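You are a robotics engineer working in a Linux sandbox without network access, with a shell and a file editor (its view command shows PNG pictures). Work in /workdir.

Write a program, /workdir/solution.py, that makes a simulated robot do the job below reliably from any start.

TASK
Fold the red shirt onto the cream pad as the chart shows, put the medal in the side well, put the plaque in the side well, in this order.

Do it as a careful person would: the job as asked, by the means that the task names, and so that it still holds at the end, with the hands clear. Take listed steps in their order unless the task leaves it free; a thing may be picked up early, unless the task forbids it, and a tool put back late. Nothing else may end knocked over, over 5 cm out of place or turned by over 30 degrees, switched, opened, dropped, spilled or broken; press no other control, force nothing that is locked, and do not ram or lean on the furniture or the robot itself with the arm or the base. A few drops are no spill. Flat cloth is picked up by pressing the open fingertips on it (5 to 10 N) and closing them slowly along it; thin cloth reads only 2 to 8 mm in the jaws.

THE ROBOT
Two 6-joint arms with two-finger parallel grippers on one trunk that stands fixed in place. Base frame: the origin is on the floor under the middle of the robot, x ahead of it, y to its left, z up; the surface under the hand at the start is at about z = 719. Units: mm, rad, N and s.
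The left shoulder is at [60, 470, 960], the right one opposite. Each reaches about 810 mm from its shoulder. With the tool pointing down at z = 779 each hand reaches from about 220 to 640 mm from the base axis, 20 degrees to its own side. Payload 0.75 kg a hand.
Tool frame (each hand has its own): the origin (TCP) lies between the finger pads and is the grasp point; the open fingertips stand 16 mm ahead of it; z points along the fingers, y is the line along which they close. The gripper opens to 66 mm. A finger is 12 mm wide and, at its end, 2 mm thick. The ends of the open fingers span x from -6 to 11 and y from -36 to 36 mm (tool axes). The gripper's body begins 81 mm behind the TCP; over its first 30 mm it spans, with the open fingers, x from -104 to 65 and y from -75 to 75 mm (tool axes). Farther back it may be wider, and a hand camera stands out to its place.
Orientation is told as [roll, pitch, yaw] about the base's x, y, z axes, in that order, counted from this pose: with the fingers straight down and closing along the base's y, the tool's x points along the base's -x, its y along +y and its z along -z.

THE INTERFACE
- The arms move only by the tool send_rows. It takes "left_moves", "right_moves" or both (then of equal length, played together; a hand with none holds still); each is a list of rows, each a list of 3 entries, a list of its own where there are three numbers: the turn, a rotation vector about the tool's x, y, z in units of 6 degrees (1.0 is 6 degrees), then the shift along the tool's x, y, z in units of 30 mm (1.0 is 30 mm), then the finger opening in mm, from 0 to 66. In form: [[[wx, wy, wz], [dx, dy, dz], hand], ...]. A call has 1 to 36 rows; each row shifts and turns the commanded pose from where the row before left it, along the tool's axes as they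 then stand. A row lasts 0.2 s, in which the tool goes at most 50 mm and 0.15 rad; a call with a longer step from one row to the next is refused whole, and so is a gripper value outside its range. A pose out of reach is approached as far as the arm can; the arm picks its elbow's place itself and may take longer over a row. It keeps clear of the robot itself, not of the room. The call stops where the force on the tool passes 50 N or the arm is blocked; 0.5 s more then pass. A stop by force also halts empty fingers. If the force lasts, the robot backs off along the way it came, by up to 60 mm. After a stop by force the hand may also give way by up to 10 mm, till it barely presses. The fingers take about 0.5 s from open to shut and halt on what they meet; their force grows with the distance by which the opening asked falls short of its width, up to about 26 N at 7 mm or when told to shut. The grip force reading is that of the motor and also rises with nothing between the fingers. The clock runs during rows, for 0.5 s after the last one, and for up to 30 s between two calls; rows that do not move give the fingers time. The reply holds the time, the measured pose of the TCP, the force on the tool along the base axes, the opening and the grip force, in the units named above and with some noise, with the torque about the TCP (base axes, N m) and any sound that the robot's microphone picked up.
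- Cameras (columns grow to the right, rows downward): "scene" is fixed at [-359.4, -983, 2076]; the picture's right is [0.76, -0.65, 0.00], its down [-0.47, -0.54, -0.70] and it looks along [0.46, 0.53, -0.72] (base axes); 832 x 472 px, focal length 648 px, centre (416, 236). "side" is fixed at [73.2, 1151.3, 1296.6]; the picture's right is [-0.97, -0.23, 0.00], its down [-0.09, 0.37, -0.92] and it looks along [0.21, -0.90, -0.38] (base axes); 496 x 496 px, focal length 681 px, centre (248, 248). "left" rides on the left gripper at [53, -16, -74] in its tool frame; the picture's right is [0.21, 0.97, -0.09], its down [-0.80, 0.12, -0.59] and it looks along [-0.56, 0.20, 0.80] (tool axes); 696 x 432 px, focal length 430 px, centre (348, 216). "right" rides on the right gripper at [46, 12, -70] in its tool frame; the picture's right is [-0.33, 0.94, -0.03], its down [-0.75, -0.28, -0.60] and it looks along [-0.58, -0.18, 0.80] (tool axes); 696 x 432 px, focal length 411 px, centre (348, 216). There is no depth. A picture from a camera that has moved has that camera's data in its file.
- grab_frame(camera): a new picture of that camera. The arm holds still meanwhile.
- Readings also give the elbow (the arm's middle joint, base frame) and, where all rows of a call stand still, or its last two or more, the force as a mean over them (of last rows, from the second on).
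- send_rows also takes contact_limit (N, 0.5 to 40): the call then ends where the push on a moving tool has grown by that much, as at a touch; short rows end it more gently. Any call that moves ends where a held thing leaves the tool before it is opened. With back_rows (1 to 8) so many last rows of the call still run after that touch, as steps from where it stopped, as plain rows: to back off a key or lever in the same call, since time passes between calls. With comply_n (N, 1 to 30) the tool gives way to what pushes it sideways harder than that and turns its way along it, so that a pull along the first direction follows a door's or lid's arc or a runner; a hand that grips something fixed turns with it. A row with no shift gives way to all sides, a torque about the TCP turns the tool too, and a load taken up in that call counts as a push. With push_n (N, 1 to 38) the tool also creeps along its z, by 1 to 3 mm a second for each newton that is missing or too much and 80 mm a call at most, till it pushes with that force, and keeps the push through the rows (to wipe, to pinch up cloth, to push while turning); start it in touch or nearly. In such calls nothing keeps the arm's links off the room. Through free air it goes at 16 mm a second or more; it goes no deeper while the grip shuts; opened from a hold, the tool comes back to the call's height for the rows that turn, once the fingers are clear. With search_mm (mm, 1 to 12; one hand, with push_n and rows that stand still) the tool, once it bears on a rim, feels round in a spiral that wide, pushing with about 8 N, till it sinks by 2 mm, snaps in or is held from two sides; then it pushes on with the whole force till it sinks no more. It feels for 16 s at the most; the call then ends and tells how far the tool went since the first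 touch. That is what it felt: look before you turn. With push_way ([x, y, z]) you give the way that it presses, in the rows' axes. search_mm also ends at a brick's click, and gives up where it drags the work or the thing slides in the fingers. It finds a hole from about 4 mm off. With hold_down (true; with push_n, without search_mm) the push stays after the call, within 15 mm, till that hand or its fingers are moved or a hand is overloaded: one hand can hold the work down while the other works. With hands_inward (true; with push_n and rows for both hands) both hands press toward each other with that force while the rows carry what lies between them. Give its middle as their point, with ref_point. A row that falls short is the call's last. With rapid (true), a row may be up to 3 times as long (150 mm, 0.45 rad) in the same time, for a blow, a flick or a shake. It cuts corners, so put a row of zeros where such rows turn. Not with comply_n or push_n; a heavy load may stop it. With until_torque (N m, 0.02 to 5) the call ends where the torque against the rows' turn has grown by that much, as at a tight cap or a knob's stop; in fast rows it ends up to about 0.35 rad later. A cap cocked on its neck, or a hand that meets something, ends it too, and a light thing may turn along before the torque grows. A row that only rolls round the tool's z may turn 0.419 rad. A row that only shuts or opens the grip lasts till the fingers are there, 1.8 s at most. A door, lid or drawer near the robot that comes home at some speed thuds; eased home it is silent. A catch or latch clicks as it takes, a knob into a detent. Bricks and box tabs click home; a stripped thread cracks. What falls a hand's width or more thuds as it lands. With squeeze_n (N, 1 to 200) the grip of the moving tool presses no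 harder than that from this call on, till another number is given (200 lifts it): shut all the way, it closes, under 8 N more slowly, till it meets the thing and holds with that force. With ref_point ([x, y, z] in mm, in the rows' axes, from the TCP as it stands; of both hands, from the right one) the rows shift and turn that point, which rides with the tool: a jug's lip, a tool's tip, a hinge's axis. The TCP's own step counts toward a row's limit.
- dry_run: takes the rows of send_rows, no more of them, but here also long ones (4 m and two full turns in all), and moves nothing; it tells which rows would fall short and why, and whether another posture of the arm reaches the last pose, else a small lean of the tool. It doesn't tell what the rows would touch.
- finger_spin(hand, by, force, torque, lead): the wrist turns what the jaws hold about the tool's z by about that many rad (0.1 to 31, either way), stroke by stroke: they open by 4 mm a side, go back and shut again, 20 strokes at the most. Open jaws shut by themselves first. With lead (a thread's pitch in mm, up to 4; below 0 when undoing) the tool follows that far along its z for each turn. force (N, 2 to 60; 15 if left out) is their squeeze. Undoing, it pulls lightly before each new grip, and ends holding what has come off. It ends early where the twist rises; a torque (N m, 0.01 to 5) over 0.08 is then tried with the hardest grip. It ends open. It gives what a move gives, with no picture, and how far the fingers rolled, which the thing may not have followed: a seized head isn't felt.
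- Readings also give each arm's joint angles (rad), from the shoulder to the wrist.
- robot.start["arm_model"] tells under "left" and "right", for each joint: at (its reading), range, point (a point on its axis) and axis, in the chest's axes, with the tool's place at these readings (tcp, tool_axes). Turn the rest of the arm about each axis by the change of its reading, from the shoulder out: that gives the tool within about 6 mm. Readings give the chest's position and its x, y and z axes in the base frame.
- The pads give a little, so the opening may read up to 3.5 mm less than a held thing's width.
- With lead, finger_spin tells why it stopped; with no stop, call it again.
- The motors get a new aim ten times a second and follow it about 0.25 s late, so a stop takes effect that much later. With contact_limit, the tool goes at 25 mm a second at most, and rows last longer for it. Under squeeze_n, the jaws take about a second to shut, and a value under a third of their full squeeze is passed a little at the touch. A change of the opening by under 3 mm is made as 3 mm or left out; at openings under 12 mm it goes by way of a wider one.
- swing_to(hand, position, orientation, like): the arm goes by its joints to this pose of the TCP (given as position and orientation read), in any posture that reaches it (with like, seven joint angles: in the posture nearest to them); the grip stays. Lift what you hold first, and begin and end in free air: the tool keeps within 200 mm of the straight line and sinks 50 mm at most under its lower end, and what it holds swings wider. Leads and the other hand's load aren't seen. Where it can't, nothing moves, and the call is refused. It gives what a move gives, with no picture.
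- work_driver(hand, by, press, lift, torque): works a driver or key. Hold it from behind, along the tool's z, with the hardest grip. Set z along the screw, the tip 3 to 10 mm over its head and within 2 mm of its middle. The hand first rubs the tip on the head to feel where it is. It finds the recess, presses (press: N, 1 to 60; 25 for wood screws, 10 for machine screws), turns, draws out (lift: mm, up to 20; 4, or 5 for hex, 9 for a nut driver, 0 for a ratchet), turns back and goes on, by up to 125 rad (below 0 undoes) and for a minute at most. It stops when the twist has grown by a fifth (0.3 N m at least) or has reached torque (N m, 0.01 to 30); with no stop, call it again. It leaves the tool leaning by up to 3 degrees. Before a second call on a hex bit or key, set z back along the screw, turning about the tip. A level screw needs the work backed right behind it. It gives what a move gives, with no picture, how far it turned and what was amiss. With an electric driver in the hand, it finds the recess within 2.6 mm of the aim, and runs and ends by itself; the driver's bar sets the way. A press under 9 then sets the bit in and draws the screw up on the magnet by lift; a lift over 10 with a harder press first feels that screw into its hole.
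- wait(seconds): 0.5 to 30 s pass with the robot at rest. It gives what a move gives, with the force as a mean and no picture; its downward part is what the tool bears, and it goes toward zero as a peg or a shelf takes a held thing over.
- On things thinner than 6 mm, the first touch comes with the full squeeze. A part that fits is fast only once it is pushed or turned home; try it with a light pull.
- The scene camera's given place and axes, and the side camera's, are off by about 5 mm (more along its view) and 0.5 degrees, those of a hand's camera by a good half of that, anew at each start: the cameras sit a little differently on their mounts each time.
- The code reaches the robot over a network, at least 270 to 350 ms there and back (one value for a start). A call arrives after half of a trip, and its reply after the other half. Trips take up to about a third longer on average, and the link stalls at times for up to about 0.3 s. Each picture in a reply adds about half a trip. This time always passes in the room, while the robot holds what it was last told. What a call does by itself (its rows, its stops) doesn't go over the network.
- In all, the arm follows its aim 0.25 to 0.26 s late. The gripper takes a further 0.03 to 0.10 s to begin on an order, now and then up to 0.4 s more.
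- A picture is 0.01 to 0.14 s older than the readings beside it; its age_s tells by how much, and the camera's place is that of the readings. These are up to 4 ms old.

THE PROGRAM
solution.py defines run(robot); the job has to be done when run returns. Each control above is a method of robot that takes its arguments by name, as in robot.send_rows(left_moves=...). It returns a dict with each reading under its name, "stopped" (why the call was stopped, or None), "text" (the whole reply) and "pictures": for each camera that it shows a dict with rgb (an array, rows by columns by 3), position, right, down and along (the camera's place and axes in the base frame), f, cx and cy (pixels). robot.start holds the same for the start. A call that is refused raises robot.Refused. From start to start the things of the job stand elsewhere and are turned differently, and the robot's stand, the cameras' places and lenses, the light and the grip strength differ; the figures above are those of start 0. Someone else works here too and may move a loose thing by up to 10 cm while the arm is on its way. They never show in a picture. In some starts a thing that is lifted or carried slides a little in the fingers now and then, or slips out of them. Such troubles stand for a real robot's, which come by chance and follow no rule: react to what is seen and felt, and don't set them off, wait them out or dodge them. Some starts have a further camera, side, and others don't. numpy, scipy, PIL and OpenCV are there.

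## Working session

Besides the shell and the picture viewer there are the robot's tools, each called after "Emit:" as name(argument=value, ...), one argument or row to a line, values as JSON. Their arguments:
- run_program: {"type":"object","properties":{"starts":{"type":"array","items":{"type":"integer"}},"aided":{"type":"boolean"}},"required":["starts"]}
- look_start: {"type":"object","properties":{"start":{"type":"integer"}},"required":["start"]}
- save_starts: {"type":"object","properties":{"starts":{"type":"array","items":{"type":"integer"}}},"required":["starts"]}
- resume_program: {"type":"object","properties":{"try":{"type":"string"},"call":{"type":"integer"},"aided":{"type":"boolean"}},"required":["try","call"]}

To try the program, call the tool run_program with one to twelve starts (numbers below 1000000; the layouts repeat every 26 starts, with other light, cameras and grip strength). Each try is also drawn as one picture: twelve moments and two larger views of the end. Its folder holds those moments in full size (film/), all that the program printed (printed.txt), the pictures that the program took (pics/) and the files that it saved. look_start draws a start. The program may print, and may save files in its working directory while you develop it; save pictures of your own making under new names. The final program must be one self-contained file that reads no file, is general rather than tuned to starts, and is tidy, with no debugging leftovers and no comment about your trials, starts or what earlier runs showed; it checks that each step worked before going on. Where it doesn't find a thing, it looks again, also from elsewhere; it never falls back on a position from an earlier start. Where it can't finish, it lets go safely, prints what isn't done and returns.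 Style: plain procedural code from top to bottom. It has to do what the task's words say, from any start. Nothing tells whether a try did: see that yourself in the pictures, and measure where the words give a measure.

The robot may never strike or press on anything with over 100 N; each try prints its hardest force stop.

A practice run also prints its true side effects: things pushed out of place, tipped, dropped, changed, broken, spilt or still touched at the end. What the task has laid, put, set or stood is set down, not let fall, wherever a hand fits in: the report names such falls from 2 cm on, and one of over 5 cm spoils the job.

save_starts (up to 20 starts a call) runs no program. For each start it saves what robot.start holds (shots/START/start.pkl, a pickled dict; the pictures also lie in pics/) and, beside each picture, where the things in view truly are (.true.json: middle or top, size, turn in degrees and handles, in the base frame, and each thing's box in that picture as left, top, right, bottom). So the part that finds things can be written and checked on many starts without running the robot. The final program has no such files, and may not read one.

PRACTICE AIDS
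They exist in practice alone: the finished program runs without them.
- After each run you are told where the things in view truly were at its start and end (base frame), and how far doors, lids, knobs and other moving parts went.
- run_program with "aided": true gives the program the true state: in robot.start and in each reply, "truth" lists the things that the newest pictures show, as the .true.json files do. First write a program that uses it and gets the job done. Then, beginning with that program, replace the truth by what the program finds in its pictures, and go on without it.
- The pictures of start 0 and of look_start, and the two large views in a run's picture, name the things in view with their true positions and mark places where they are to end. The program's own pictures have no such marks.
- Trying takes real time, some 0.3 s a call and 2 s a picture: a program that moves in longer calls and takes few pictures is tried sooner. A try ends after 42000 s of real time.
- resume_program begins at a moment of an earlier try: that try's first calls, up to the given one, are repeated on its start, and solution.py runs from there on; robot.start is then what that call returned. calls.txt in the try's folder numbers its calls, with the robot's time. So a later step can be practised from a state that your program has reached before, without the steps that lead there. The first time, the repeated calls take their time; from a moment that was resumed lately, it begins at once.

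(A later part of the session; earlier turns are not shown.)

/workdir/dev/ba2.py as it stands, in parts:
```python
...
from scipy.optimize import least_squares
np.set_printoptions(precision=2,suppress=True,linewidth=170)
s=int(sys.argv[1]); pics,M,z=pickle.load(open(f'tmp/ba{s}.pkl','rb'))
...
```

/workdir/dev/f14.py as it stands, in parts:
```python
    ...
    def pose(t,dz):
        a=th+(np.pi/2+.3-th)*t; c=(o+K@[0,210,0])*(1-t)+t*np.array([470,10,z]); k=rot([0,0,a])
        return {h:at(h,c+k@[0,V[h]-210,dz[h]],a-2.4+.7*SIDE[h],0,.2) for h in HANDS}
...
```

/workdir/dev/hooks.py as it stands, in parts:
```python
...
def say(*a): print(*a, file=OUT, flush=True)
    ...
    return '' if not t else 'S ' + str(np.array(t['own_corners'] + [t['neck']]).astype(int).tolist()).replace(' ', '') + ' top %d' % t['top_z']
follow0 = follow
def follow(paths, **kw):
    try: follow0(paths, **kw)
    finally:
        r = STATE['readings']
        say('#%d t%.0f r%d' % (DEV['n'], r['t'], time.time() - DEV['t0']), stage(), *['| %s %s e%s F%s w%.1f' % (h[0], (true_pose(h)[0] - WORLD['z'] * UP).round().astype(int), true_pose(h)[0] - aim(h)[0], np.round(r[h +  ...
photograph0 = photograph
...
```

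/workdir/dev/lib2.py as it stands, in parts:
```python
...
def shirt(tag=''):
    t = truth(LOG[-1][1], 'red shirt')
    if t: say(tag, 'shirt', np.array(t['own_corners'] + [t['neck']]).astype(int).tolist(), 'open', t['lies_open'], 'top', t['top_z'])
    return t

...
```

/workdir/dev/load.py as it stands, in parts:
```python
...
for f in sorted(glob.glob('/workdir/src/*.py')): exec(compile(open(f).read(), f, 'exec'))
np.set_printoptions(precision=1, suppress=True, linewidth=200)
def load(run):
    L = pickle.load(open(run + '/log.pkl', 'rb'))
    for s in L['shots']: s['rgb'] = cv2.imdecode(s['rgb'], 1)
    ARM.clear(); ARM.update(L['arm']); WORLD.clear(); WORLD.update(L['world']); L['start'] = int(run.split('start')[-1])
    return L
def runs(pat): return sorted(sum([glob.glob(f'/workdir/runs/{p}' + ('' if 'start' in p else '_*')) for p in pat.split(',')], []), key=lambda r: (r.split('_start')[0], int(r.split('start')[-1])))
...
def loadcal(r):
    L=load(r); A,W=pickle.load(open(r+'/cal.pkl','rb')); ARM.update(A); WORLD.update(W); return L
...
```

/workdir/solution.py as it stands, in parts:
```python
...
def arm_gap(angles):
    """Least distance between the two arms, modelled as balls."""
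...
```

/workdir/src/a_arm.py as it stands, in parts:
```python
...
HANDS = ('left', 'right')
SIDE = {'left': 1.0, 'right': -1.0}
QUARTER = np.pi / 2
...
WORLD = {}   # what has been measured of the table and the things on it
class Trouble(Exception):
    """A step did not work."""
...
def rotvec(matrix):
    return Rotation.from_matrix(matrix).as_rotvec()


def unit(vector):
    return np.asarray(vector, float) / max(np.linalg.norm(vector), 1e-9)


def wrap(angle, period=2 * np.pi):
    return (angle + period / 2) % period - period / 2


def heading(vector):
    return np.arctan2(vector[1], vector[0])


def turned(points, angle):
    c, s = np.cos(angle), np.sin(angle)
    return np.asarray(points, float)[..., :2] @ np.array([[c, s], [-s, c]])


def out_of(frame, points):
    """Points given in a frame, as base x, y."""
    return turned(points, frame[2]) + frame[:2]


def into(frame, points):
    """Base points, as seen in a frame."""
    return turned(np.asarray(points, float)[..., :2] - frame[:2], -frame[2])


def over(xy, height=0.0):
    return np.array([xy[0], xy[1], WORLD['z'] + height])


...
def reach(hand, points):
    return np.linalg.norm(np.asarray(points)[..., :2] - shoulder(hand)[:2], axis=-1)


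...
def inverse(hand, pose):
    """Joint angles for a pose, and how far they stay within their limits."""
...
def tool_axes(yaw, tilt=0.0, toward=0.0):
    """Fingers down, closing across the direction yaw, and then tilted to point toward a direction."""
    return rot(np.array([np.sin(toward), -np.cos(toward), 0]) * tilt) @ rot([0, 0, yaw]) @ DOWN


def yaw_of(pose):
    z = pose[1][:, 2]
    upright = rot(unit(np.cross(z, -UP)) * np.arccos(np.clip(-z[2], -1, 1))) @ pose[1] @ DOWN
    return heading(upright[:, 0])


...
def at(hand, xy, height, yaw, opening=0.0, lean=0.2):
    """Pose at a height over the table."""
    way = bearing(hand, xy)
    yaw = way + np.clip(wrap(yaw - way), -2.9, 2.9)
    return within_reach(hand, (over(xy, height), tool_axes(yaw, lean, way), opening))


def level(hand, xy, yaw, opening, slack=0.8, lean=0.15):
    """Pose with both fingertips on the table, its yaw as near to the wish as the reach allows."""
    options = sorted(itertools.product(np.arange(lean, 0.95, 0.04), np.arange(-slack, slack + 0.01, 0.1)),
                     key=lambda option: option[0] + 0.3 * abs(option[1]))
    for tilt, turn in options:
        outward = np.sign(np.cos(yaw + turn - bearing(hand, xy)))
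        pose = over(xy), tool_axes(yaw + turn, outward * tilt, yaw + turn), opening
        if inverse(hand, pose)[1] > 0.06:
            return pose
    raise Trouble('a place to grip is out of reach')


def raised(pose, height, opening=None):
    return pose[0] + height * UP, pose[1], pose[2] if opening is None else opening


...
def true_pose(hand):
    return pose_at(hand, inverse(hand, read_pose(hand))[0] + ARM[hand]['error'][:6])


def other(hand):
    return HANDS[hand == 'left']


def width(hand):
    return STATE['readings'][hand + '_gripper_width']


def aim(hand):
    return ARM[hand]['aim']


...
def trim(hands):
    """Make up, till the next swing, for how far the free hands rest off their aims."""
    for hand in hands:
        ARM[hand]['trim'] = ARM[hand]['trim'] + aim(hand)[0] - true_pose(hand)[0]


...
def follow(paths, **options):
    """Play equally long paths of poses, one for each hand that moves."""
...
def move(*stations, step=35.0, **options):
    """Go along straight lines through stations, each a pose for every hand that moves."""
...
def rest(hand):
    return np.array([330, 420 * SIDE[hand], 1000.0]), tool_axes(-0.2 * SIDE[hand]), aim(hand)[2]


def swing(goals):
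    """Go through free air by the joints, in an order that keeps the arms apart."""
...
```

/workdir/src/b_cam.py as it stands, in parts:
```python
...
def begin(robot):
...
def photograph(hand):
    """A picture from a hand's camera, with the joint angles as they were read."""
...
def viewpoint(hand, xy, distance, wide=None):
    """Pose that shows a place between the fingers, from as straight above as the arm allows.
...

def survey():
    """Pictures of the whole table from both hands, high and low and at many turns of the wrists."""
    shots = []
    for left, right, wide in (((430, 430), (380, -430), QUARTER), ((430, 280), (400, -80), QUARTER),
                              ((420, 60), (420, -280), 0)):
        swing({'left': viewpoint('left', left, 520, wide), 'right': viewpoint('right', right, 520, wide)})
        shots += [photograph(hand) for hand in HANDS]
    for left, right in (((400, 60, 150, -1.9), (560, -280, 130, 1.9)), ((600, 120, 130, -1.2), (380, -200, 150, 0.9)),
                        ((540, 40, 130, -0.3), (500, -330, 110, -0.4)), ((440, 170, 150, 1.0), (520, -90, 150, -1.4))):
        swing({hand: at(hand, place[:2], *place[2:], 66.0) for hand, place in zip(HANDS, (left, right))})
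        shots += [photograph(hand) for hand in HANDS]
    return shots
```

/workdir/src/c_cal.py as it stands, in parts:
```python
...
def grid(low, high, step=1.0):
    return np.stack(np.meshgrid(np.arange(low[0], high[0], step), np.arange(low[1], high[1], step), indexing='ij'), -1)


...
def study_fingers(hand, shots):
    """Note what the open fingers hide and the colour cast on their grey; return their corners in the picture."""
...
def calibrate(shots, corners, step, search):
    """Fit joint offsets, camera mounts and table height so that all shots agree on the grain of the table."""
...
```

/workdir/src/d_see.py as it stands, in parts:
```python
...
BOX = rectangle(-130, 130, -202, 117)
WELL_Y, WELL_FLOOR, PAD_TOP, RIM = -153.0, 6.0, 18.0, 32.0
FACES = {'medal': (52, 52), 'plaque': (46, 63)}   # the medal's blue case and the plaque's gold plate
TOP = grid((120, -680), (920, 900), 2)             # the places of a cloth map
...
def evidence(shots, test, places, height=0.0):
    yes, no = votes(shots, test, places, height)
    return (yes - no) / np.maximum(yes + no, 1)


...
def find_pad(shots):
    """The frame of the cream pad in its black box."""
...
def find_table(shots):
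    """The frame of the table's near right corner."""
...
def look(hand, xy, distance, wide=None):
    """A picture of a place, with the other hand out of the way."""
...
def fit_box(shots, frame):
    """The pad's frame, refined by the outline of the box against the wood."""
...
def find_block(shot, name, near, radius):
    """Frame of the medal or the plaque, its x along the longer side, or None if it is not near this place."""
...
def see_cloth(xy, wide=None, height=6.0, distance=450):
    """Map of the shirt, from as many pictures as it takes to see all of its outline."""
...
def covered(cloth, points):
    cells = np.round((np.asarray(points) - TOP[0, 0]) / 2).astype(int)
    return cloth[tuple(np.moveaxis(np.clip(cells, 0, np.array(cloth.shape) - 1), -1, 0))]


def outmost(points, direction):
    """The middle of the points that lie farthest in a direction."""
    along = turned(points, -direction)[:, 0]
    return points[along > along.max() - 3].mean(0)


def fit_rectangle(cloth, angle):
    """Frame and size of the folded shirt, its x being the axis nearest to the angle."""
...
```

```bash
cd /workdir && python3 - <<'E'
s=open('src/b_cam.py').read()
i=s.index('def survey')
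s=s[:i].rstrip()+'\n'
open('src/b_cam.py','w').write(s)
s=open('src/d_see.py').read()
s+='''

def survey():
    """Photograph the table from both hands, high and low and at many turns of the wrists, and measure it."""
    shots = []
    for left, right, wide in (((430, 430), (380, -430), QUARTER), ((430, 280), (400, -80), QUARTER),
                              ((420, 60), (420, -280), 0)):
        swing({'left': viewpoint('left', left, 520, wide), 'right': viewpoint('right', right, 520, wide)})
        shots += [photograph(hand) for hand in HANDS]
    high = list(shots)
    for left, right in (((400, 60, 150, -1.9), (560, -280, 130, 1.9)), ((600, 120, 130, -1.2), (380, -200, 150, 0.9)),
                        ((540, 40, 130, -0.3), (500, -330, 110, -0.4)), ((440, 170, 150, 1.0), (520, -90, 150, -1.4))):
        swing({hand: at(hand, place[:2], *place[2:], 66.0) for hand, place in zip(HANDS, (left, right))})
        shots += [photograph(hand) for hand in HANDS]
    corners = {hand: study_fingers(hand, shots[k::2]) for k, hand in enumerate(HANDS)}
    for step, search in ((2, 90), (1.5, 15)):
        WORLD['pad'] = find_pad(high[::2])
        calibrate(shots, corners, step, search)
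    WORLD['pad'] = fit_box(high[::2], WORLD['pad'])
    WORLD['table'] = find_table(high)
'''
open('src/d_see.py','w').write(s)
E
cat > src/e_blocks.py <<'E'


# ---------------------------------------------------------------- the medal and the plaque

GRIP_HEIGHT = 7.0   # of the fingertips over a block's underside


def table_edge(y):
    """The x of the table's near edge."""
    table = WORLD['table']
    return table[0] - (y - table[1]) * np.tan(table[2])


def box_edge(x):
    """The y of the box's right side."""
    corner = out_of(WORLD['pad'], BOX[0])
    return corner[1] + (x - corner[0]) * np.tan(WORLD['pad'][2])


def seek_block(name):
    """Look for a block where it was last, and then all over the table."""
    places = [WORLD[name][:2]] if name in WORLD else []
    places += list(out_of(WORLD['table'], [[140, 210], [260, 210], [100, 100], [300, 90], [120, 380], [300, 400], [150, 600]]))
    for xy in places:
        frame = find_block(look('left' if xy[1] > -60 else 'right', xy, 430), name, xy, 150)
        if frame is not None:
            WORLD[name] = frame
            return frame
    raise Trouble(f'the {name} is not seen')


def block_poses(hand, name, frame, goal):
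    """Poses to take a block and to set it down level at the goal frame, as upright as both places allow."""
    turns = np.arange(0, 6, QUARTER if name == 'medal' else np.pi)
    for tilt in sorted(np.arange(-0.8, 0.81, 0.05), key=abs):
        options = []
        for turn, end_turn in itertools.product(turns, (QUARTER, -QUARTER) if name == 'medal' else turns):
            poses = [(over(place, GRIP_HEIGHT), tool_axes(place[2] + more, tilt, place[2] + more), 66.0)
                     for place, more in ((frame, turn), (goal, end_turn))]
            solutions = [inverse(hand, pose) for pose in poses]
            if min(spare for _, spare in solutions) > 0.06:
                options.append((sum(q[5] ** 2 for q, _ in solutions), poses))
        if options:
            return min(options, key=lambda option: option[0])[1]
    raise Trouble(f'the {name} is out of reach')


def carry_block(hand, name, goal, floor=0.0):
    """Try once to take a block and set it down at the goal frame."""
    grip, _ = block_poses(hand, name, WORLD[name], goal)
    swing({hand: raised(grip, 95), other(hand): rest(other(hand))})
    frame = find_block(photograph(hand), name, WORLD[name], 25)
    if frame is None or abs(wrap(frame[2] - WORLD[name][2], QUARTER)) > 0.3:
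        return
    closer, put = block_poses(hand, name, frame, goal)
    if np.linalg.norm(rotvec(closer[1].T @ grip[1])) > 0.5:
        swing({hand: raised(closer, 95)})
    move({hand: raised(closer, 55)}, {hand: raised(closer, 35)})
    trim([hand])
    move({hand: closer}, step=20)
    move({hand: raised(closer, 0, 0.0)}, squeeze_n=20)
    held = width(hand)
    if held > 40:
        move({hand: raised(closer, 15, 0.0)})
        WORLD[name] = goal
        height = RIM + 22 if floor else 18
        move({hand: raised(closer, height, 0.0)})
        swing({hand: raised(put, height, 0.0)})
        trim([hand])
        if width(hand) > 40:
            move({hand: raised(put, floor - 3, 0.0)}, step=12)
    opening = min(held + 9, 66.0) if floor else 66.0
    move({hand: raised(aim(hand), 0, opening)}, squeeze_n=200)
    move({hand: raised(aim(hand), 100)})


def park_blocks():
    """Set the medal and the plaque at the end of the table, to make room for the shirt."""
    table = WORLD['table']
    first = max(55, (270 - out_of(table, [0, 52])[0]) / np.cos(table[2]))
    for k, name in enumerate(FACES):
        goal = np.r_[out_of(table, [first + 105 * k, 52]), table[2] + QUARTER * (name == 'medal')]
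        for _ in range(4):
            if into(table, seek_block(name))[1] < 85:
                break
            carry_block('right', name, goal)
E
cat > src/f_cloth.py <<'E'


# ---------------------------------------------------------------- handling cloth

def edge_grip(hand, cloth, inside, outward, bite=26.0, clearance=12.0, slack=0.8, lean=0.15):
    """Open grip through a place on the cloth, with one finger on it and the other beyond its edge."""
    closing = unit(level(hand, inside, outward + QUARTER, 0, slack, lean)[1][:2, 1])
    closing *= np.sign(np.cos(heading(closing) - outward))
    edge = inside + closing * np.argmin(covered(cloth, inside + np.arange(50)[:, None] * closing) & (np.arange(50) < 49))
    return level(hand, edge + closing * (clearance - bite) / 2, heading(closing) + QUARTER, bite + clearance, 0.2, lean)


def cloth_shift(hand, cloth, xy):
    """How far the cloth round a place lies off its map, as seen from close by; None if it looks different."""
    around = grid(xy - 70, xy + 71, 2)
    seen = evidence([photograph(hand)], is_cloth, around, 5.0)
    expected = 2 * covered(cloth, grid(xy - 100, xy + 101, 2)).astype(np.float32) - 1
    shifts = grid((-30, -30), (31, 31), 2)
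    likeness = cv2.matchTemplate(expected, seen, cv2.TM_CCORR) / max(abs(seen).sum(), 1)
    likeness -= 0.002 * np.linalg.norm(shifts, axis=-1)
    say('shift', hand, -shifts.reshape(-1, 2)[likeness.argmax()], 'likeness %.2f seen %.2f' % (likeness.max(), abs(seen).mean()))  #DEV
    return -shifts.reshape(-1, 2)[likeness.argmax()] if likeness.max() > 0.55 else None


def touch_down(poses, press):
    """Lower the fingertips till they bear on what lies under them, and return poses that press that much deeper."""
    move({hand: raised(pose, 45) for hand, pose in poses.items()}, {hand: raised(pose, 28) for hand, pose in poses.items()})
    trim(poses)
    move({hand: raised(pose, 8) for hand, pose in poses.items()},
         {hand: raised(pose, 8 * abs(pose[1][2, 0]) - 3) for hand, pose in poses.items()})
    for _ in range(4):
        free = {hand: raised(aim(hand), -5) for hand in poses if true_pose(hand)[0][2] - aim(hand)[0][2] < 2.5}
        if not free:
            break
        move(free)
    return {hand: raised(pose, true_pose(hand)[0][2] - pose[0][2] - press) for hand, pose in poses.items()}


def pinch(grips, cloth=None):
    """Pinch the cloth with each of these hands; given its map, the grips are first checked from close by."""
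    swing({hand: raised(grip, 105, 66.0) for hand, grip in grips.items()})
    if cloth is not None:
        for hand, (point, R, opening) in grips.items():
            shift = cloth_shift(hand, cloth, point[:2])
            if shift is None:
                raise Trouble('the shirt has moved')
            grips[hand] = point + [*shift, 0], R, opening
    for press in (6.5, 8.0, 9.0):
        pressed = touch_down(grips, press)
        follow({hand: [pose, pose, raised(pose, 0, 0.0)] for hand, pose in pressed.items()})
        grips = {hand: raised(grip, 0, min(grip[2] + 10, 66.0)) for hand, grip in grips.items() if width(hand) < 0.6}
        if not grips:
            return
        move({hand: raised(grip, 45) for hand, grip in grips.items()})
    raise Trouble('the shirt could not be pinched')


def check_hold(hands):
    if min(width(hand) for hand in hands) < 0.4:
        raise Trouble('the shirt slipped out of the fingers')


def let_go(hands, opening=34.0):
    move(*[{hand: raised(aim(hand), height, opening) for hand in hands} for height in (0, 0, 12, 90)])


# ---------------------------------------------------------------- spreading and folding

SPAN = 445.0        # between the grips on the two sleeve tips
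SIDE_LENGTH = 305.0  # between the grips on a sleeve tip and on the hem corner below it


def take_sleeves():
    """Draw the heap out by the sleeve that sticks out to the left, and take the other sleeve."""
    cloth = see_cloth(out_of(WORLD['table'], [170, 470]))
    points = TOP[cloth]
    middle = points.mean(0)
    leftward = points[abs(wrap(heading((points - middle).T) - 1.92)) < 1.05]
    tip = outmost(points, heading(leftward[np.linalg.norm(leftward - middle, axis=1).argmax()] - middle))
    heap = np.r_[tip, heading(tip - middle) - QUARTER]
    say('heap', middle, heap * [1, 1, 57.3], into(heap, truth_corners()))  #DEV
    swing({'right': rest('right')})
    pinch({'left': level('left', out_of(heap, [-7, -12]), heap[2] - QUARTER, 50.0)}, cloth)
    yaw = yaw_of(aim('left'))
    move(*[{'left': at('left', out_of(heap, [0, y]), height, yaw, 0.0, 0.15)} for y, height in ((25, 170), (95, 260), (135, 290))])
    check_hold(['left'])
    swing({'right': viewpoint('right', out_of(heap, [40, -150]), 300)})
    photograph('right')
    other_tip = truth_corners()[2]  #DEV
    say('B', into(heap, truth_corners()))  #DEV
    grip = level('right', other_tip + turned([-20, 15], heap[2]), heap[2] + QUARTER, 40.0)
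    swing({'right': raised(grip, 105, 66.0)}); photograph('right')  #DEV
    pinch({'right': grip})


def lay_by_sleeves():
    """Shake the shirt out by its sleeves and lay it down, hem first, with its left side in reach of both hands."""
    hem_y = min(190, box_edge(600) - 60)
    hem = np.array([60 + np.sqrt(635 ** 2 - (470 - hem_y) ** 2), hem_y])
    end = np.array([max(270, table_edge(100) + 40), min(hem_y - 58, 110)])
    end[1] = min(end[1], np.sqrt(635 ** 2 - (end[0] - 60) ** 2) - 470)
    frame = np.r_[end, np.clip(heading(hem - end) + 0.27, 0.45, 0.7)]
    short = max(0, 329 - np.linalg.norm(hem - end))
    say('lay1', hem, frame, short)  #DEV

    def both(x, height):
        return {hand: at(hand, out_of(frame, [x, y]), height, frame[2] - SIDE[hand] * QUARTER, 0.0, 0.3)
                for hand, y in zip(HANDS, (0, -SPAN))}

    move({'left': at('left', out_of(frame, [150, 50]), 330, frame[2] / 2 - QUARTER, 0.0, 0.3),
          'right': at('right', out_of(frame, [50, -270]), 280, frame[2] / 2 + QUARTER, 0.0, 0.3)}, both(150, 400))
    check_hold(HANDS)
    move(both(300 - short, 370), both(270 - short, 290), both(50 - short / 4, 40), both(0, 15))
    check_hold(HANDS)
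    let_go(HANDS)
    return frame


def plan_strip():
    """Frame for the near fold, at its hem end: on the table, clear of the other things, and in reach."""
    table, options = WORLD['table'], []
    for x, y, turn in itertools.product(np.arange(0, 150, 8), np.arange(450, 760, 12), np.arange(-0.4, 0.31, 0.05)):
        frame = np.r_[out_of(table, [x, y]), table[2] + turn]
        hem, shoulder_fold, far_hem, far_sleeve, collar = out_of(frame, [[0, 0], [0, -400], [230, 0], [315, -325], [90, -425]])
        faults = [20 - into(table, hem)[0], 20 - into(table, shoulder_fold)[0], 270 - hem[0], 290 - shoulder_fold[0],
                  hem[1] + 55 - box_edge(hem[0]), far_hem[1] + 55 - box_edge(far_hem[0]), 135 - into(table, collar)[1],
                  (reach('left', far_hem) - 610) / 2, (reach('right', far_sleeve) - 610) / 2]
        options.append((np.sum(np.maximum(faults, 0) ** 2) + (30 * frame[2]) ** 2 + ((hem[1] - 130) / 20) ** 2, frame))
    return min(options, key=lambda option: option[0])[1]


def lay_and_fold_near_side(laid):
    """Lift the shirt by its left side, lay it down across the table and fold that side in."""
    cloth = see_cloth(out_of(laid, [160, -60]), laid[2])
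    points = TOP[cloth]
    local = into(laid, points)
    sleeve = outmost(points[local[:, 0] < 60], laid[2] + 1.9)
    corner = outmost(points[local[:, 0] > 150], laid[2] + 0.9)
    say('A,C', sleeve, corner, truth_corners()[[3, 0]])  #DEV
    grips = {'left': edge_grip('left', cloth, corner + turned([-18, -14], laid[2]), laid[2] + QUARTER),
             'right': edge_grip('right', cloth, sleeve + turned([8, -18], laid[2]), laid[2] + QUARTER - 0.45)}
    pinch(grips, cloth)
    frame = plan_strip()
    say('strip', frame, into(WORLD['table'], frame))  #DEV
    turn = frame[2] + QUARTER - laid[2]
    yaws = {hand: yaw_of(aim(hand)) for hand in HANDS}
    yaws = {hand: laid[2] + wrap(yaw - laid[2]) for hand, yaw in yaws.items()}

    def both(left, right, twist=0.0, share=1.0, opening=0.0):
        return {hand: at(hand, out_of(frame, place[:2]), place[2], yaws[hand] + turn * share - twist * (hand == 'right'), opening, 0.3)
                for hand, place in zip(HANDS, (left, right))}

    def side(left_x, left_height, right_x, right_height, twist=0.0, opening=0.0):
        return both((left_x, -16, left_height), (right_x, -16 - SIDE_LENGTH, right_height), twist, 1.0, opening)

    start = [into(frame, aim(hand)[0][:2] + turned(shift, laid[2])) for hand, shift in zip(HANDS, ([-30, -30], [0, -70]))]
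    move(both((*start[0], 140), (*start[1], 70), 0, 0), both((210, 10, 400), (37, -228, 275), 0.9, 0.5),
         both((130, -10, 540), (122, -274, 360), 2.0), side(260, 460, 260, 497, 3.0))
    check_hold(HANDS)
    trim(HANDS)
    move(side(340, 450, 390, 497, 3.0), side(320, 400, 345, 457, 3.0), side(100, 155, 100, 237, 3.0),
         side(45, 95, 40, 182, 2.6), side(-12, 45, -78, 112, 0.8))
    check_hold(HANDS)
    move(side(0, 36, -45, 85, 0.2), side(22, 34, 15, 82), side(42, 26, 70, 58), side(54, 16, 108, 28), side(58, 11, 116, 13),
         side(58, 11, 116, 13, 0, 20.0), side(60, 18, 131, 13, 0, 20.0), side(62, 35, 156, 16, 0, 20.0),
         side(62, 90, 156, 90, 0, 20.0))
    return frame


def straight_side(points, angle):
    """Direction of the straight side that faces against the angle."""
    def roughness(turn):
        local = turned(points, -turn)
        lanes = np.round((local[:, 1] - local[:, 1].min()) / 6).astype(int)
        side = ndimage.minimum(local[:, 0], lanes, np.unique(lanes))
        return np.minimum(abs(side - np.median(side)), 15).sum(), np.median(side), turn

    return min(roughness(turn) for turn in angle + np.arange(-0.5, 0.5, 0.01))[1:]


def fold_far_side(frame):
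    cloth = see_cloth(out_of(frame, [150, -220]), frame[2] + QUARTER, distance=500)
    points = TOP[cloth]
    near, angle = straight_side(points, frame[2])
    corner = outmost(points[into(frame, points)[:, 1] > -150], angle + 0.8)
    frame = np.r_[turned([near, turned(corner, -angle)[1]], angle), angle]
    sleeve = outmost(points, angle - 0.15)
    local = into(frame, points)
    collar = np.percentile(local[local[:, 1] < local[:, 1].min() + 20, 0], [3, 97]).mean()
    fold = np.clip(2 * collar, 174, 192)
    say('far', frame, 'collar', collar, 'D,B', into(frame, [corner, sleeve]), 'truth', into(frame, truth_corners()))  #DEV
    grips = {'left': edge_grip('left', cloth, corner + turned([-14, -18], angle), angle),
             'right': edge_grip('right', cloth, sleeve + turned([-20, 5], angle), angle + 0.5)}
    pinch(grips, cloth)
    flaps = dict(zip(HANDS, into(frame, [corner, sleeve])[:, 0] - fold))
    starts = {hand: (into(frame, aim(hand)[0])[1], yaw_of(aim(hand))) for hand in HANDS}

    def side(left_share, left_height, right_share, right_height, opening=0.0):
        return {hand: at(hand, out_of(frame, [fold - share * flaps[hand], starts[hand][0]]), height, starts[hand][1], opening, 0.3)
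                for hand, share, height in (('left', left_share, left_height), ('right', right_share, right_height))}

    move(side(-0.58, 25, -0.65, 55), side(-0.25, 34, -0.26, 72))
    check_hold(HANDS)
    move(side(0.15, 32, 0.13, 68), side(0.45, 25, 0.48, 55), side(0.64, 16, 0.74, 30), side(0.67, 11, 0.79, 18),
         side(0.67, 11, 0.79, 18, 20.0), side(0.7, 18, 0.87, 18, 20.0), side(0.75, 35, 1.03, 21, 20.0),
         side(0.75, 90, 1.03, 90, 20.0))
    return np.r_[out_of(frame, [fold / 2, -210]), angle + QUARTER]
E
cat > tmp/main.py <<'E'


def run(robot):
    begin(robot); survey(); park_blocks(); take_sleeves()
    strip = fold_far_side(lay_and_fold_near_side(lay_by_sleeves()))
    say(fit_rectangle(see_cloth(strip[:2], strip[2]), strip[2]))
E
python3 - <<'E'
s=open('/workdir/src/a_arm.py').read()
i=s.index('def level'); j=s.index('def raised')
print(s[i:j])
E
```

```text
def level(hand, xy, yaw, opening, slack=0.8, lean=0.15):
    """Pose with both fingertips on the table, its yaw as near to the wish as the reach allows."""
    options = sorted(itertools.product(np.arange(lean, 0.95, 0.04), np.arange(-slack, slack + 0.01, 0.1)),
                     key=lambda option: option[0] + 0.3 * abs(option[1]))
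    for tilt, turn in options:
        outward = np.sign(np.cos(yaw + turn - bearing(hand, xy)))
        pose = over(xy), tool_axes(yaw + turn, outward * tilt, yaw + turn), opening
        if inverse(hand, pose)[1] > 0.06:
            return pose
    raise Trouble('a place to grip is out of reach')
```

```bash
cd /workdir && python3 - <<'E'
s=open('src/f_cloth.py').read()
i=s.index('def edge_grip'); j=s.index('def cloth_shift')
s=s[:i]+'''def edge_grip(hand, cloth, inside, yaw, bite=26.0, clearance=12.0, slack=0.8, lean=0.15):
    """Open grip through a place on the cloth, with one finger on it and the other beyond the nearer edge."""
    yaw = yaw_of(level(hand, inside, yaw, 0, slack, lean))
    steps = np.arange(50)
    distance, outward = min((np.argmin(covered(cloth, inside + turned(np.c_[steps, 0 * steps], way)) & (steps < 49)), way)
                            for way in (yaw - QUARTER, yaw + QUARTER))
    return level(hand, inside + turned([distance + (clearance - bite) / 2, 0], outward), yaw, bite + clearance, 0.2, lean)


'''+s[j:]
s=s.replace("corner + turned([-18, -14], laid[2]), laid[2] + QUARTER)","corner + turned([-18, -14], laid[2]), laid[2])")
s=s.replace("sleeve + turned([8, -18], laid[2]), laid[2] + QUARTER - 0.45)","sleeve + turned([8, -18], laid[2]), laid[2] - 0.45)")
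s=s.replace("corner + turned([-14, -18], angle), angle),","corner + turned([-14, -18], angle), angle - QUARTER),")
s=s.replace("sleeve + turned([-20, 5], angle), angle + 0.5)}","sleeve + turned([-20, 5], angle), angle + 0.9)}")
open('src/f_cloth.py','w').write(s)
s=open('dev/hooks.py').read()
s=s.replace("follow0 = follow\n","""def truth_corners():
    t = DEV['truth'].get('red shirt')
    return np.array(t['own_corners'] + [t['neck']])[:, :2] if t else np.zeros((5, 2))
follow0 = follow
""")
s=s.replace("np.set_printoptions(precision=1,","np.set_printoptions(precision=2,").replace("true_pose(h)[0] - aim(h)[0], np","(true_pose(h)[0] - aim(h)[0]).round().astype(int), np")
open('dev/hooks.py','w').write(s)
E
cat > dev/build.sh <<'E'
cd /workdir; cat $(ls src/*.py | grep -v z_run) ${1:-src/z_run.py} dev/hooks.py > solution.py; python3 -m py_compile solution.py && python3 -m pyflakes solution.py 2>/dev/null; wc -l solution.py
E
sh dev/build.sh tmp/main.py
cat > tmp/t4.py <<'E'
exec(open('/workdir/dev/load.py').read())
say=lambda *a:print('   ',*a)
np.set_printoptions(precision=2)
def move(*st,**k):
    for s in st:
        q={h:inverse(h,p) for h,p in s.items()}
        if len(s)==2 and arm_gap({h:v[0] for h,v in q.items()})<30: print('   gap',arm_gap({h:v[0] for h,v in q.items()}))
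check_hold=let_go=lambda *a:0
for r in runs('039'):
    L=loadcal(r); T=L['truth']; f=plan_strip(); print(L['start'],f,into(WORLD['table'],f),'box %.0f'%box_edge(500),'reach %.0f %.0f'%(reach('left',out_of(f,[230,0])),reach('right',out_of(f,[315,-325]))))
    lay_by_sleeves()
    table=WORLD['table'];first = max(55, (270 - out_of(table, [0, 52])[0]) / np.cos(table[2]))
    for k,name in enumerate(FACES):
        goal = np.r_[out_of(table, [first + 105 * k, 52]), table[2] + QUARTER * (name == 'medal')]
        block_poses('right',name,np.r_[T[name]['centre'][:2],np.radians(T[name]['yaw'])+QUARTER],goal)
E
python3 tmp/t4.py
```

```text
1072 solution.py
0 [288.38 125.64   0.01] [ 64. 654.] box 233 reach 573 609
    lay1 [617.49 165.98] [270.   107.98   0.45] 0
1 [294.26 121.72   0.  ] [ 64. 606.] box 286 reach 580 611
    lay1 [629.93 190.  ] [270.   110.     0.49] 0
2 [298.04 122.67  -0.02] [ 32. 582.] box 244 reach 586 606
    lay1 [616.76 164.64] [300.18 106.64   0.45] 7.155615703207729
3 [274.67  37.87   0.06] [ 56. 654.] box 112 reach 610 585
    lay1 [534.7   48.23] [270.    -9.77   0.49] 58.0220566746147
5 [299.81 127.    -0.02] [ 32. 582.] box 283 reach 585 607
    lay1 [629.93 190.  ] [300.8  110.     0.51] 0
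7 [347.16 186.65  -0.15] [136. 558.] box 391 reach 605 619
    lay1 [629.93 190.  ] [270.   110.     0.49] 0
10 [341.73 151.    -0.04] [ 88. 570.] box 392 reach 608 649
    lay1 [629.93 190.  ] [300.82 110.     0.51] 0
17 [343.19 125.92   0.08] [ 56. 570.] box 360 reach 608 688
    lay1 [629.93 190.  ] [331.67 103.95   0.55] 18.574673674245616
20 [326.94 126.01  -0.08] [ 16. 690.] box 196 reach 614 607
    lay1 [588.11 117.4 ] [344.42  59.4    0.5 ] 78.502784922791
22 [275.8   45.93   0.06] [ 64. 606.] box 118 reach 606 587
    lay1 [535.66  49.32] [270.    -8.68   0.48] 57.082469960691014
24 [354.86 143.87  -0.11] [ 16. 630.] box 261 reach 631 625
    lay1 [629.93 190.  ] [373.69  82.11   0.67] 50.965733241825035
25 [294.22 123.84  -0.  ] [ 40. 606.] box 204 reach 580 609
    lay1 [584.14 111.53] [288.41  53.53   0.46] 27.629870161030908
```

Emit:
run_program(
  starts=[0,3,7,17,20,24],
  aided=true,
)

```text
start 0: the program ran to its end; ended at 212 s after 110 calls; force stops 0; side effects: none; picture: runs/040_start0/film.png
truly, at the start (base frame, mm): red shirt middle [338.0, -97.0, 741.0], its own corners (two of the hem, then the upper outer ends) [[286.0, -117.0, 722.0], [342.0, -92.0, 721.0], [366.0, -161.0, 720.0], [302.0, 21.0, 721.0]], the middle of its top edge [386.0, -65.0, 721.0], 22% lying open; medal middle [260.0, -348.0, 728.0], turned -116.0 degrees; side well top [426.0, 289.0, 725.0], turned -94.0 degrees; plaque middle [420.0, -305.0, 728.0], turned 114.0 degrees; shadow box middle [434.0, 399.0, 735.0], turned -94.0 degrees; folding chart middle [847.0, -248.0, 852.0], turned -98.0 degrees
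truly, at the end (base frame, mm): red shirt middle [395.0, -93.0, 730.0], its own corners (two of the hem, then the upper outer ends) [[354.0, 120.0, 730.0], [441.0, 118.0, 731.0], [370.0, -202.0, 758.0], [407.0, -186.0, 737.0]], the middle of its top edge [394.0, -248.0, 721.0], 48% lying open; medal middle [266.0, -482.0, 728.0], turned 171.0 degrees; side well top [426.0, 289.0, 725.0], turned -94.0 degrees; plaque middle [366.0, -496.0, 728.0], turned 89.0 degrees; pad middle [437.0, 442.0, 733.0]; shadow box middle [434.0, 399.0, 735.0], turned -94.0 degrees
truly, parts that move: spray bottle trigger turns from 0 (shut) to 20 (open) degrees: -0 at the start, -0 to -0 on the way, -0 at the end; white frame strut turns from 0 (shut) to 38 (open) degrees: 38.4 at the start, 38.4 to 38.4 on the way, 38.4 at the end

start 3: the program ran to its end; ended at 210 s after 108 calls; force stops 0; side effects: none; picture: runs/040_start3/film.png
truly, at the start (base frame, mm): red shirt middle [361.0, -196.0, 749.0], its own corners (two of the hem, then the upper outer ends) [[306.0, -208.0, 730.0], [366.0, -191.0, 729.0], [379.0, -263.0, 729.0], [342.0, -74.0, 729.0]], the middle of its top edge [413.0, -171.0, 729.0], 22% lying open; medal middle [348.0, -421.0, 736.0], turned -106.0 degrees; side well top [385.0, 168.0, 733.0], turned -92.0 degrees; plaque middle [464.0, -389.0, 736.0], turned -51.0 degrees; shadow box middle [389.0, 278.0, 743.0], turned -92.0 degrees; pad middle [391.0, 321.0, 741.0]
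truly, at the end (base frame, mm): red shirt middle [403.0, -181.0, 738.0], its own corners (two of the hem, then the upper outer ends) [[348.0, 36.0, 738.0], [453.0, 35.0, 740.0], [380.0, -272.0, 760.0], [433.0, -275.0, 739.0]], the middle of its top edge [415.0, -373.0, 729.0], 53% lying open; medal middle [287.0, -561.0, 736.0], turned -88.0 degrees; side well top [385.0, 168.0, 733.0], turned -92.0 degrees; plaque middle [395.0, -560.0, 736.0], turned -88.0 degrees; shadow box middle [389.0, 278.0, 743.0], turned -92.0 degrees
truly, parts that move: white frame strut turns from 0 (shut) to 38 (open) degrees: 38.4 at the start, 38.4 to 38.4 on the way, 38.4 at the end; spray bottle trigger turns from 0 (shut) to 20 (open) degrees: -0 at the start, -0 to -0 on the way, -0 at the end

start 7: the program ran to its end; ended at 112 s after 64 calls; force stops 0; side effects: shirt is still touched; picture: runs/040_start7/film.png
truly, at the start (base frame, mm): red shirt middle [350.0, 160.0, 738.0], its own corners (two of the hem, then the upper outer ends) [[295.0, 149.0, 719.0], [355.0, 165.0, 717.0], [367.0, 92.0, 717.0], [334.0, 282.0, 717.0]], the middle of its top edge [403.0, 183.0, 718.0], 22% lying open; medal middle [244.0, -200.0, 726.0], turned -119.0 degrees; side well top [393.0, 459.0, 722.0], turned -99.0 degrees; plaque middle [400.0, -154.0, 725.0], turned 161.0 degrees; shadow box middle [411.0, 568.0, 732.0], turned -99.0 degrees; pad middle [418.0, 611.0, 730.0]
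truly, at the end (base frame, mm): red shirt middle [325.0, 375.0, 857.0], its own corners (two of the hem, then the upper outer ends) [[245.0, 346.0, 862.0], [297.0, 396.0, 717.0], [429.0, 297.0, 719.0], [300.0, 428.0, 1005.0]], the middle of its top edge [295.0, 408.0, 772.0], 14% lying open; medal middle [269.0, -314.0, 726.0], turned 171.0 degrees; side well top [393.0, 459.0, 722.0], turned -99.0 degrees; plaque middle [333.0, -323.0, 725.0], turned 83.0 degrees; shadow box middle [411.0, 568.0, 732.0], turned -99.0 degrees; pad middle [418.0, 611.0, 730.0]
truly, parts that move: white frame strut turns from 0 (shut) to 38 (open) degrees: 38.4 at the start, 38.4 to 38.4 on the way, 38.4 at the end
crashed

start 17: the program ran to its end; ended at 115 s after 64 calls; force stops 0; side effects: shirt is still touched; picture: runs/040_start17/film.png
truly, at the start (base frame, mm): red shirt middle [491.0, 34.0, 747.0], its own corners (two of the hem, then the upper outer ends) [[458.0, -11.0, 728.0], [492.0, 41.0, 727.0], [550.0, -4.0, 726.0], [397.0, 113.0, 727.0]], the middle of its top edge [514.0, 87.0, 727.0], 22% lying open; medal middle [444.0, -271.0, 736.0], turned -47.0 degrees; side well top [402.0, 383.0, 731.0], turned -73.0 degrees; plaque middle [649.0, -212.0, 734.0], turned 84.0 degrees
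truly, at the end (base frame, mm): red shirt middle [361.0, 111.0, 803.0], its own corners (two of the hem, then the upper outer ends) [[349.0, 73.0, 727.0], [405.0, 117.0, 727.0], [545.0, 70.0, 732.0], [278.0, 191.0, 1017.0]], the middle of its top edge [359.0, 221.0, 787.0], 31% lying open; medal middle [461.0, -379.0, 736.0], turned -76.0 degrees; plaque middle [568.0, -354.0, 734.0], turned -76.0 degrees; shadow box middle [370.0, 489.0, 741.0], turned -73.0 degrees
truly, parts that move: spray bottle trigger turns from 0 (shut) to 20 (open) degrees: -0 at the start, -0 to -0 on the way, -0 at the end
crashed

start 20: the program ran to its end; ended at 202 s after 96 calls; force stops 0; side effects: none; picture: runs/040_start20/film.png
truly, at the start (base frame, mm): red shirt middle [392.0, -164.0, 735.0], its own corners (two of the hem, then the upper outer ends) [[336.0, -162.0, 716.0], [398.0, -161.0, 715.0], [392.0, -234.0, 714.0], [406.0, -42.0, 715.0]], the middle of its top edge [449.0, -155.0, 715.0], 22% lying open; medal middle [351.0, -366.0, 722.0], turned -94.0 degrees; side well top [519.0, 235.0, 719.0], turned -101.0 degrees; plaque middle [482.0, -394.0, 721.0], turned 78.0 degrees
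truly, at the end (base frame, mm): red shirt middle [440.0, -56.0, 726.0], its own corners (two of the hem, then the upper outer ends) [[401.0, 102.0, 715.0], [445.0, 84.0, 715.0], [618.0, -33.0, 714.0], [416.0, -154.0, 737.0]], the middle of its top edge [468.0, -201.0, 715.0], 55% lying open; medal middle [351.0, -366.0, 722.0], turned -94.0 degrees; side well top [519.0, 235.0, 719.0], turned -101.0 degrees; plaque middle [320.0, -532.0, 721.0], turned 74.0 degrees; spray bottle trigger middle [499.0, -798.0, 1078.0], turned to -0.0 degrees (shut 0.0, open 20.0)
truly, parts that move: spray bottle trigger turns from 0 (shut) to 20 (open) degrees: -0 at the start, -0 to -0 on the way, -0 at the end
crashed

start 24: the program ran to its end; ended at 113 s after 64 calls; force stops 0; side effects: shirt is still touched; picture: runs/040_start24/film.png
truly, at the start (base frame, mm): red shirt middle [517.0, 45.0, 735.0], its own corners (two of the hem, then the upper outer ends) [[466.0, 22.0, 716.0], [521.0, 51.0, 715.0], [549.0, -17.0, 715.0], [473.0, 160.0, 715.0]], the middle of its top edge [563.0, 80.0, 715.0], 22% lying open; medal middle [389.0, -242.0, 722.0], turned -114.0 degrees; side well top [562.0, 307.0, 719.0], turned -93.0 degrees; plaque middle [538.0, -277.0, 722.0], turned -96.0 degrees
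truly, at the end (base frame, mm): red shirt middle [440.0, 176.0, 790.0], its own corners (two of the hem, then the upper outer ends) [[426.0, 142.0, 715.0], [479.0, 159.0, 715.0], [578.0, 46.0, 716.0], [404.0, 288.0, 1002.0]], the middle of its top edge [486.0, 272.0, 770.0], 31% lying open; medal middle [329.0, -435.0, 722.0], turned 173.0 degrees; side well top [562.0, 307.0, 719.0], turned -93.0 degrees; plaque middle [429.0, -448.0, 722.0], turned -91.0 degrees; shadow box middle [568.0, 417.0, 729.0], turned -93.0 degrees; pad middle [570.0, 460.0, 727.0]
crashed
```

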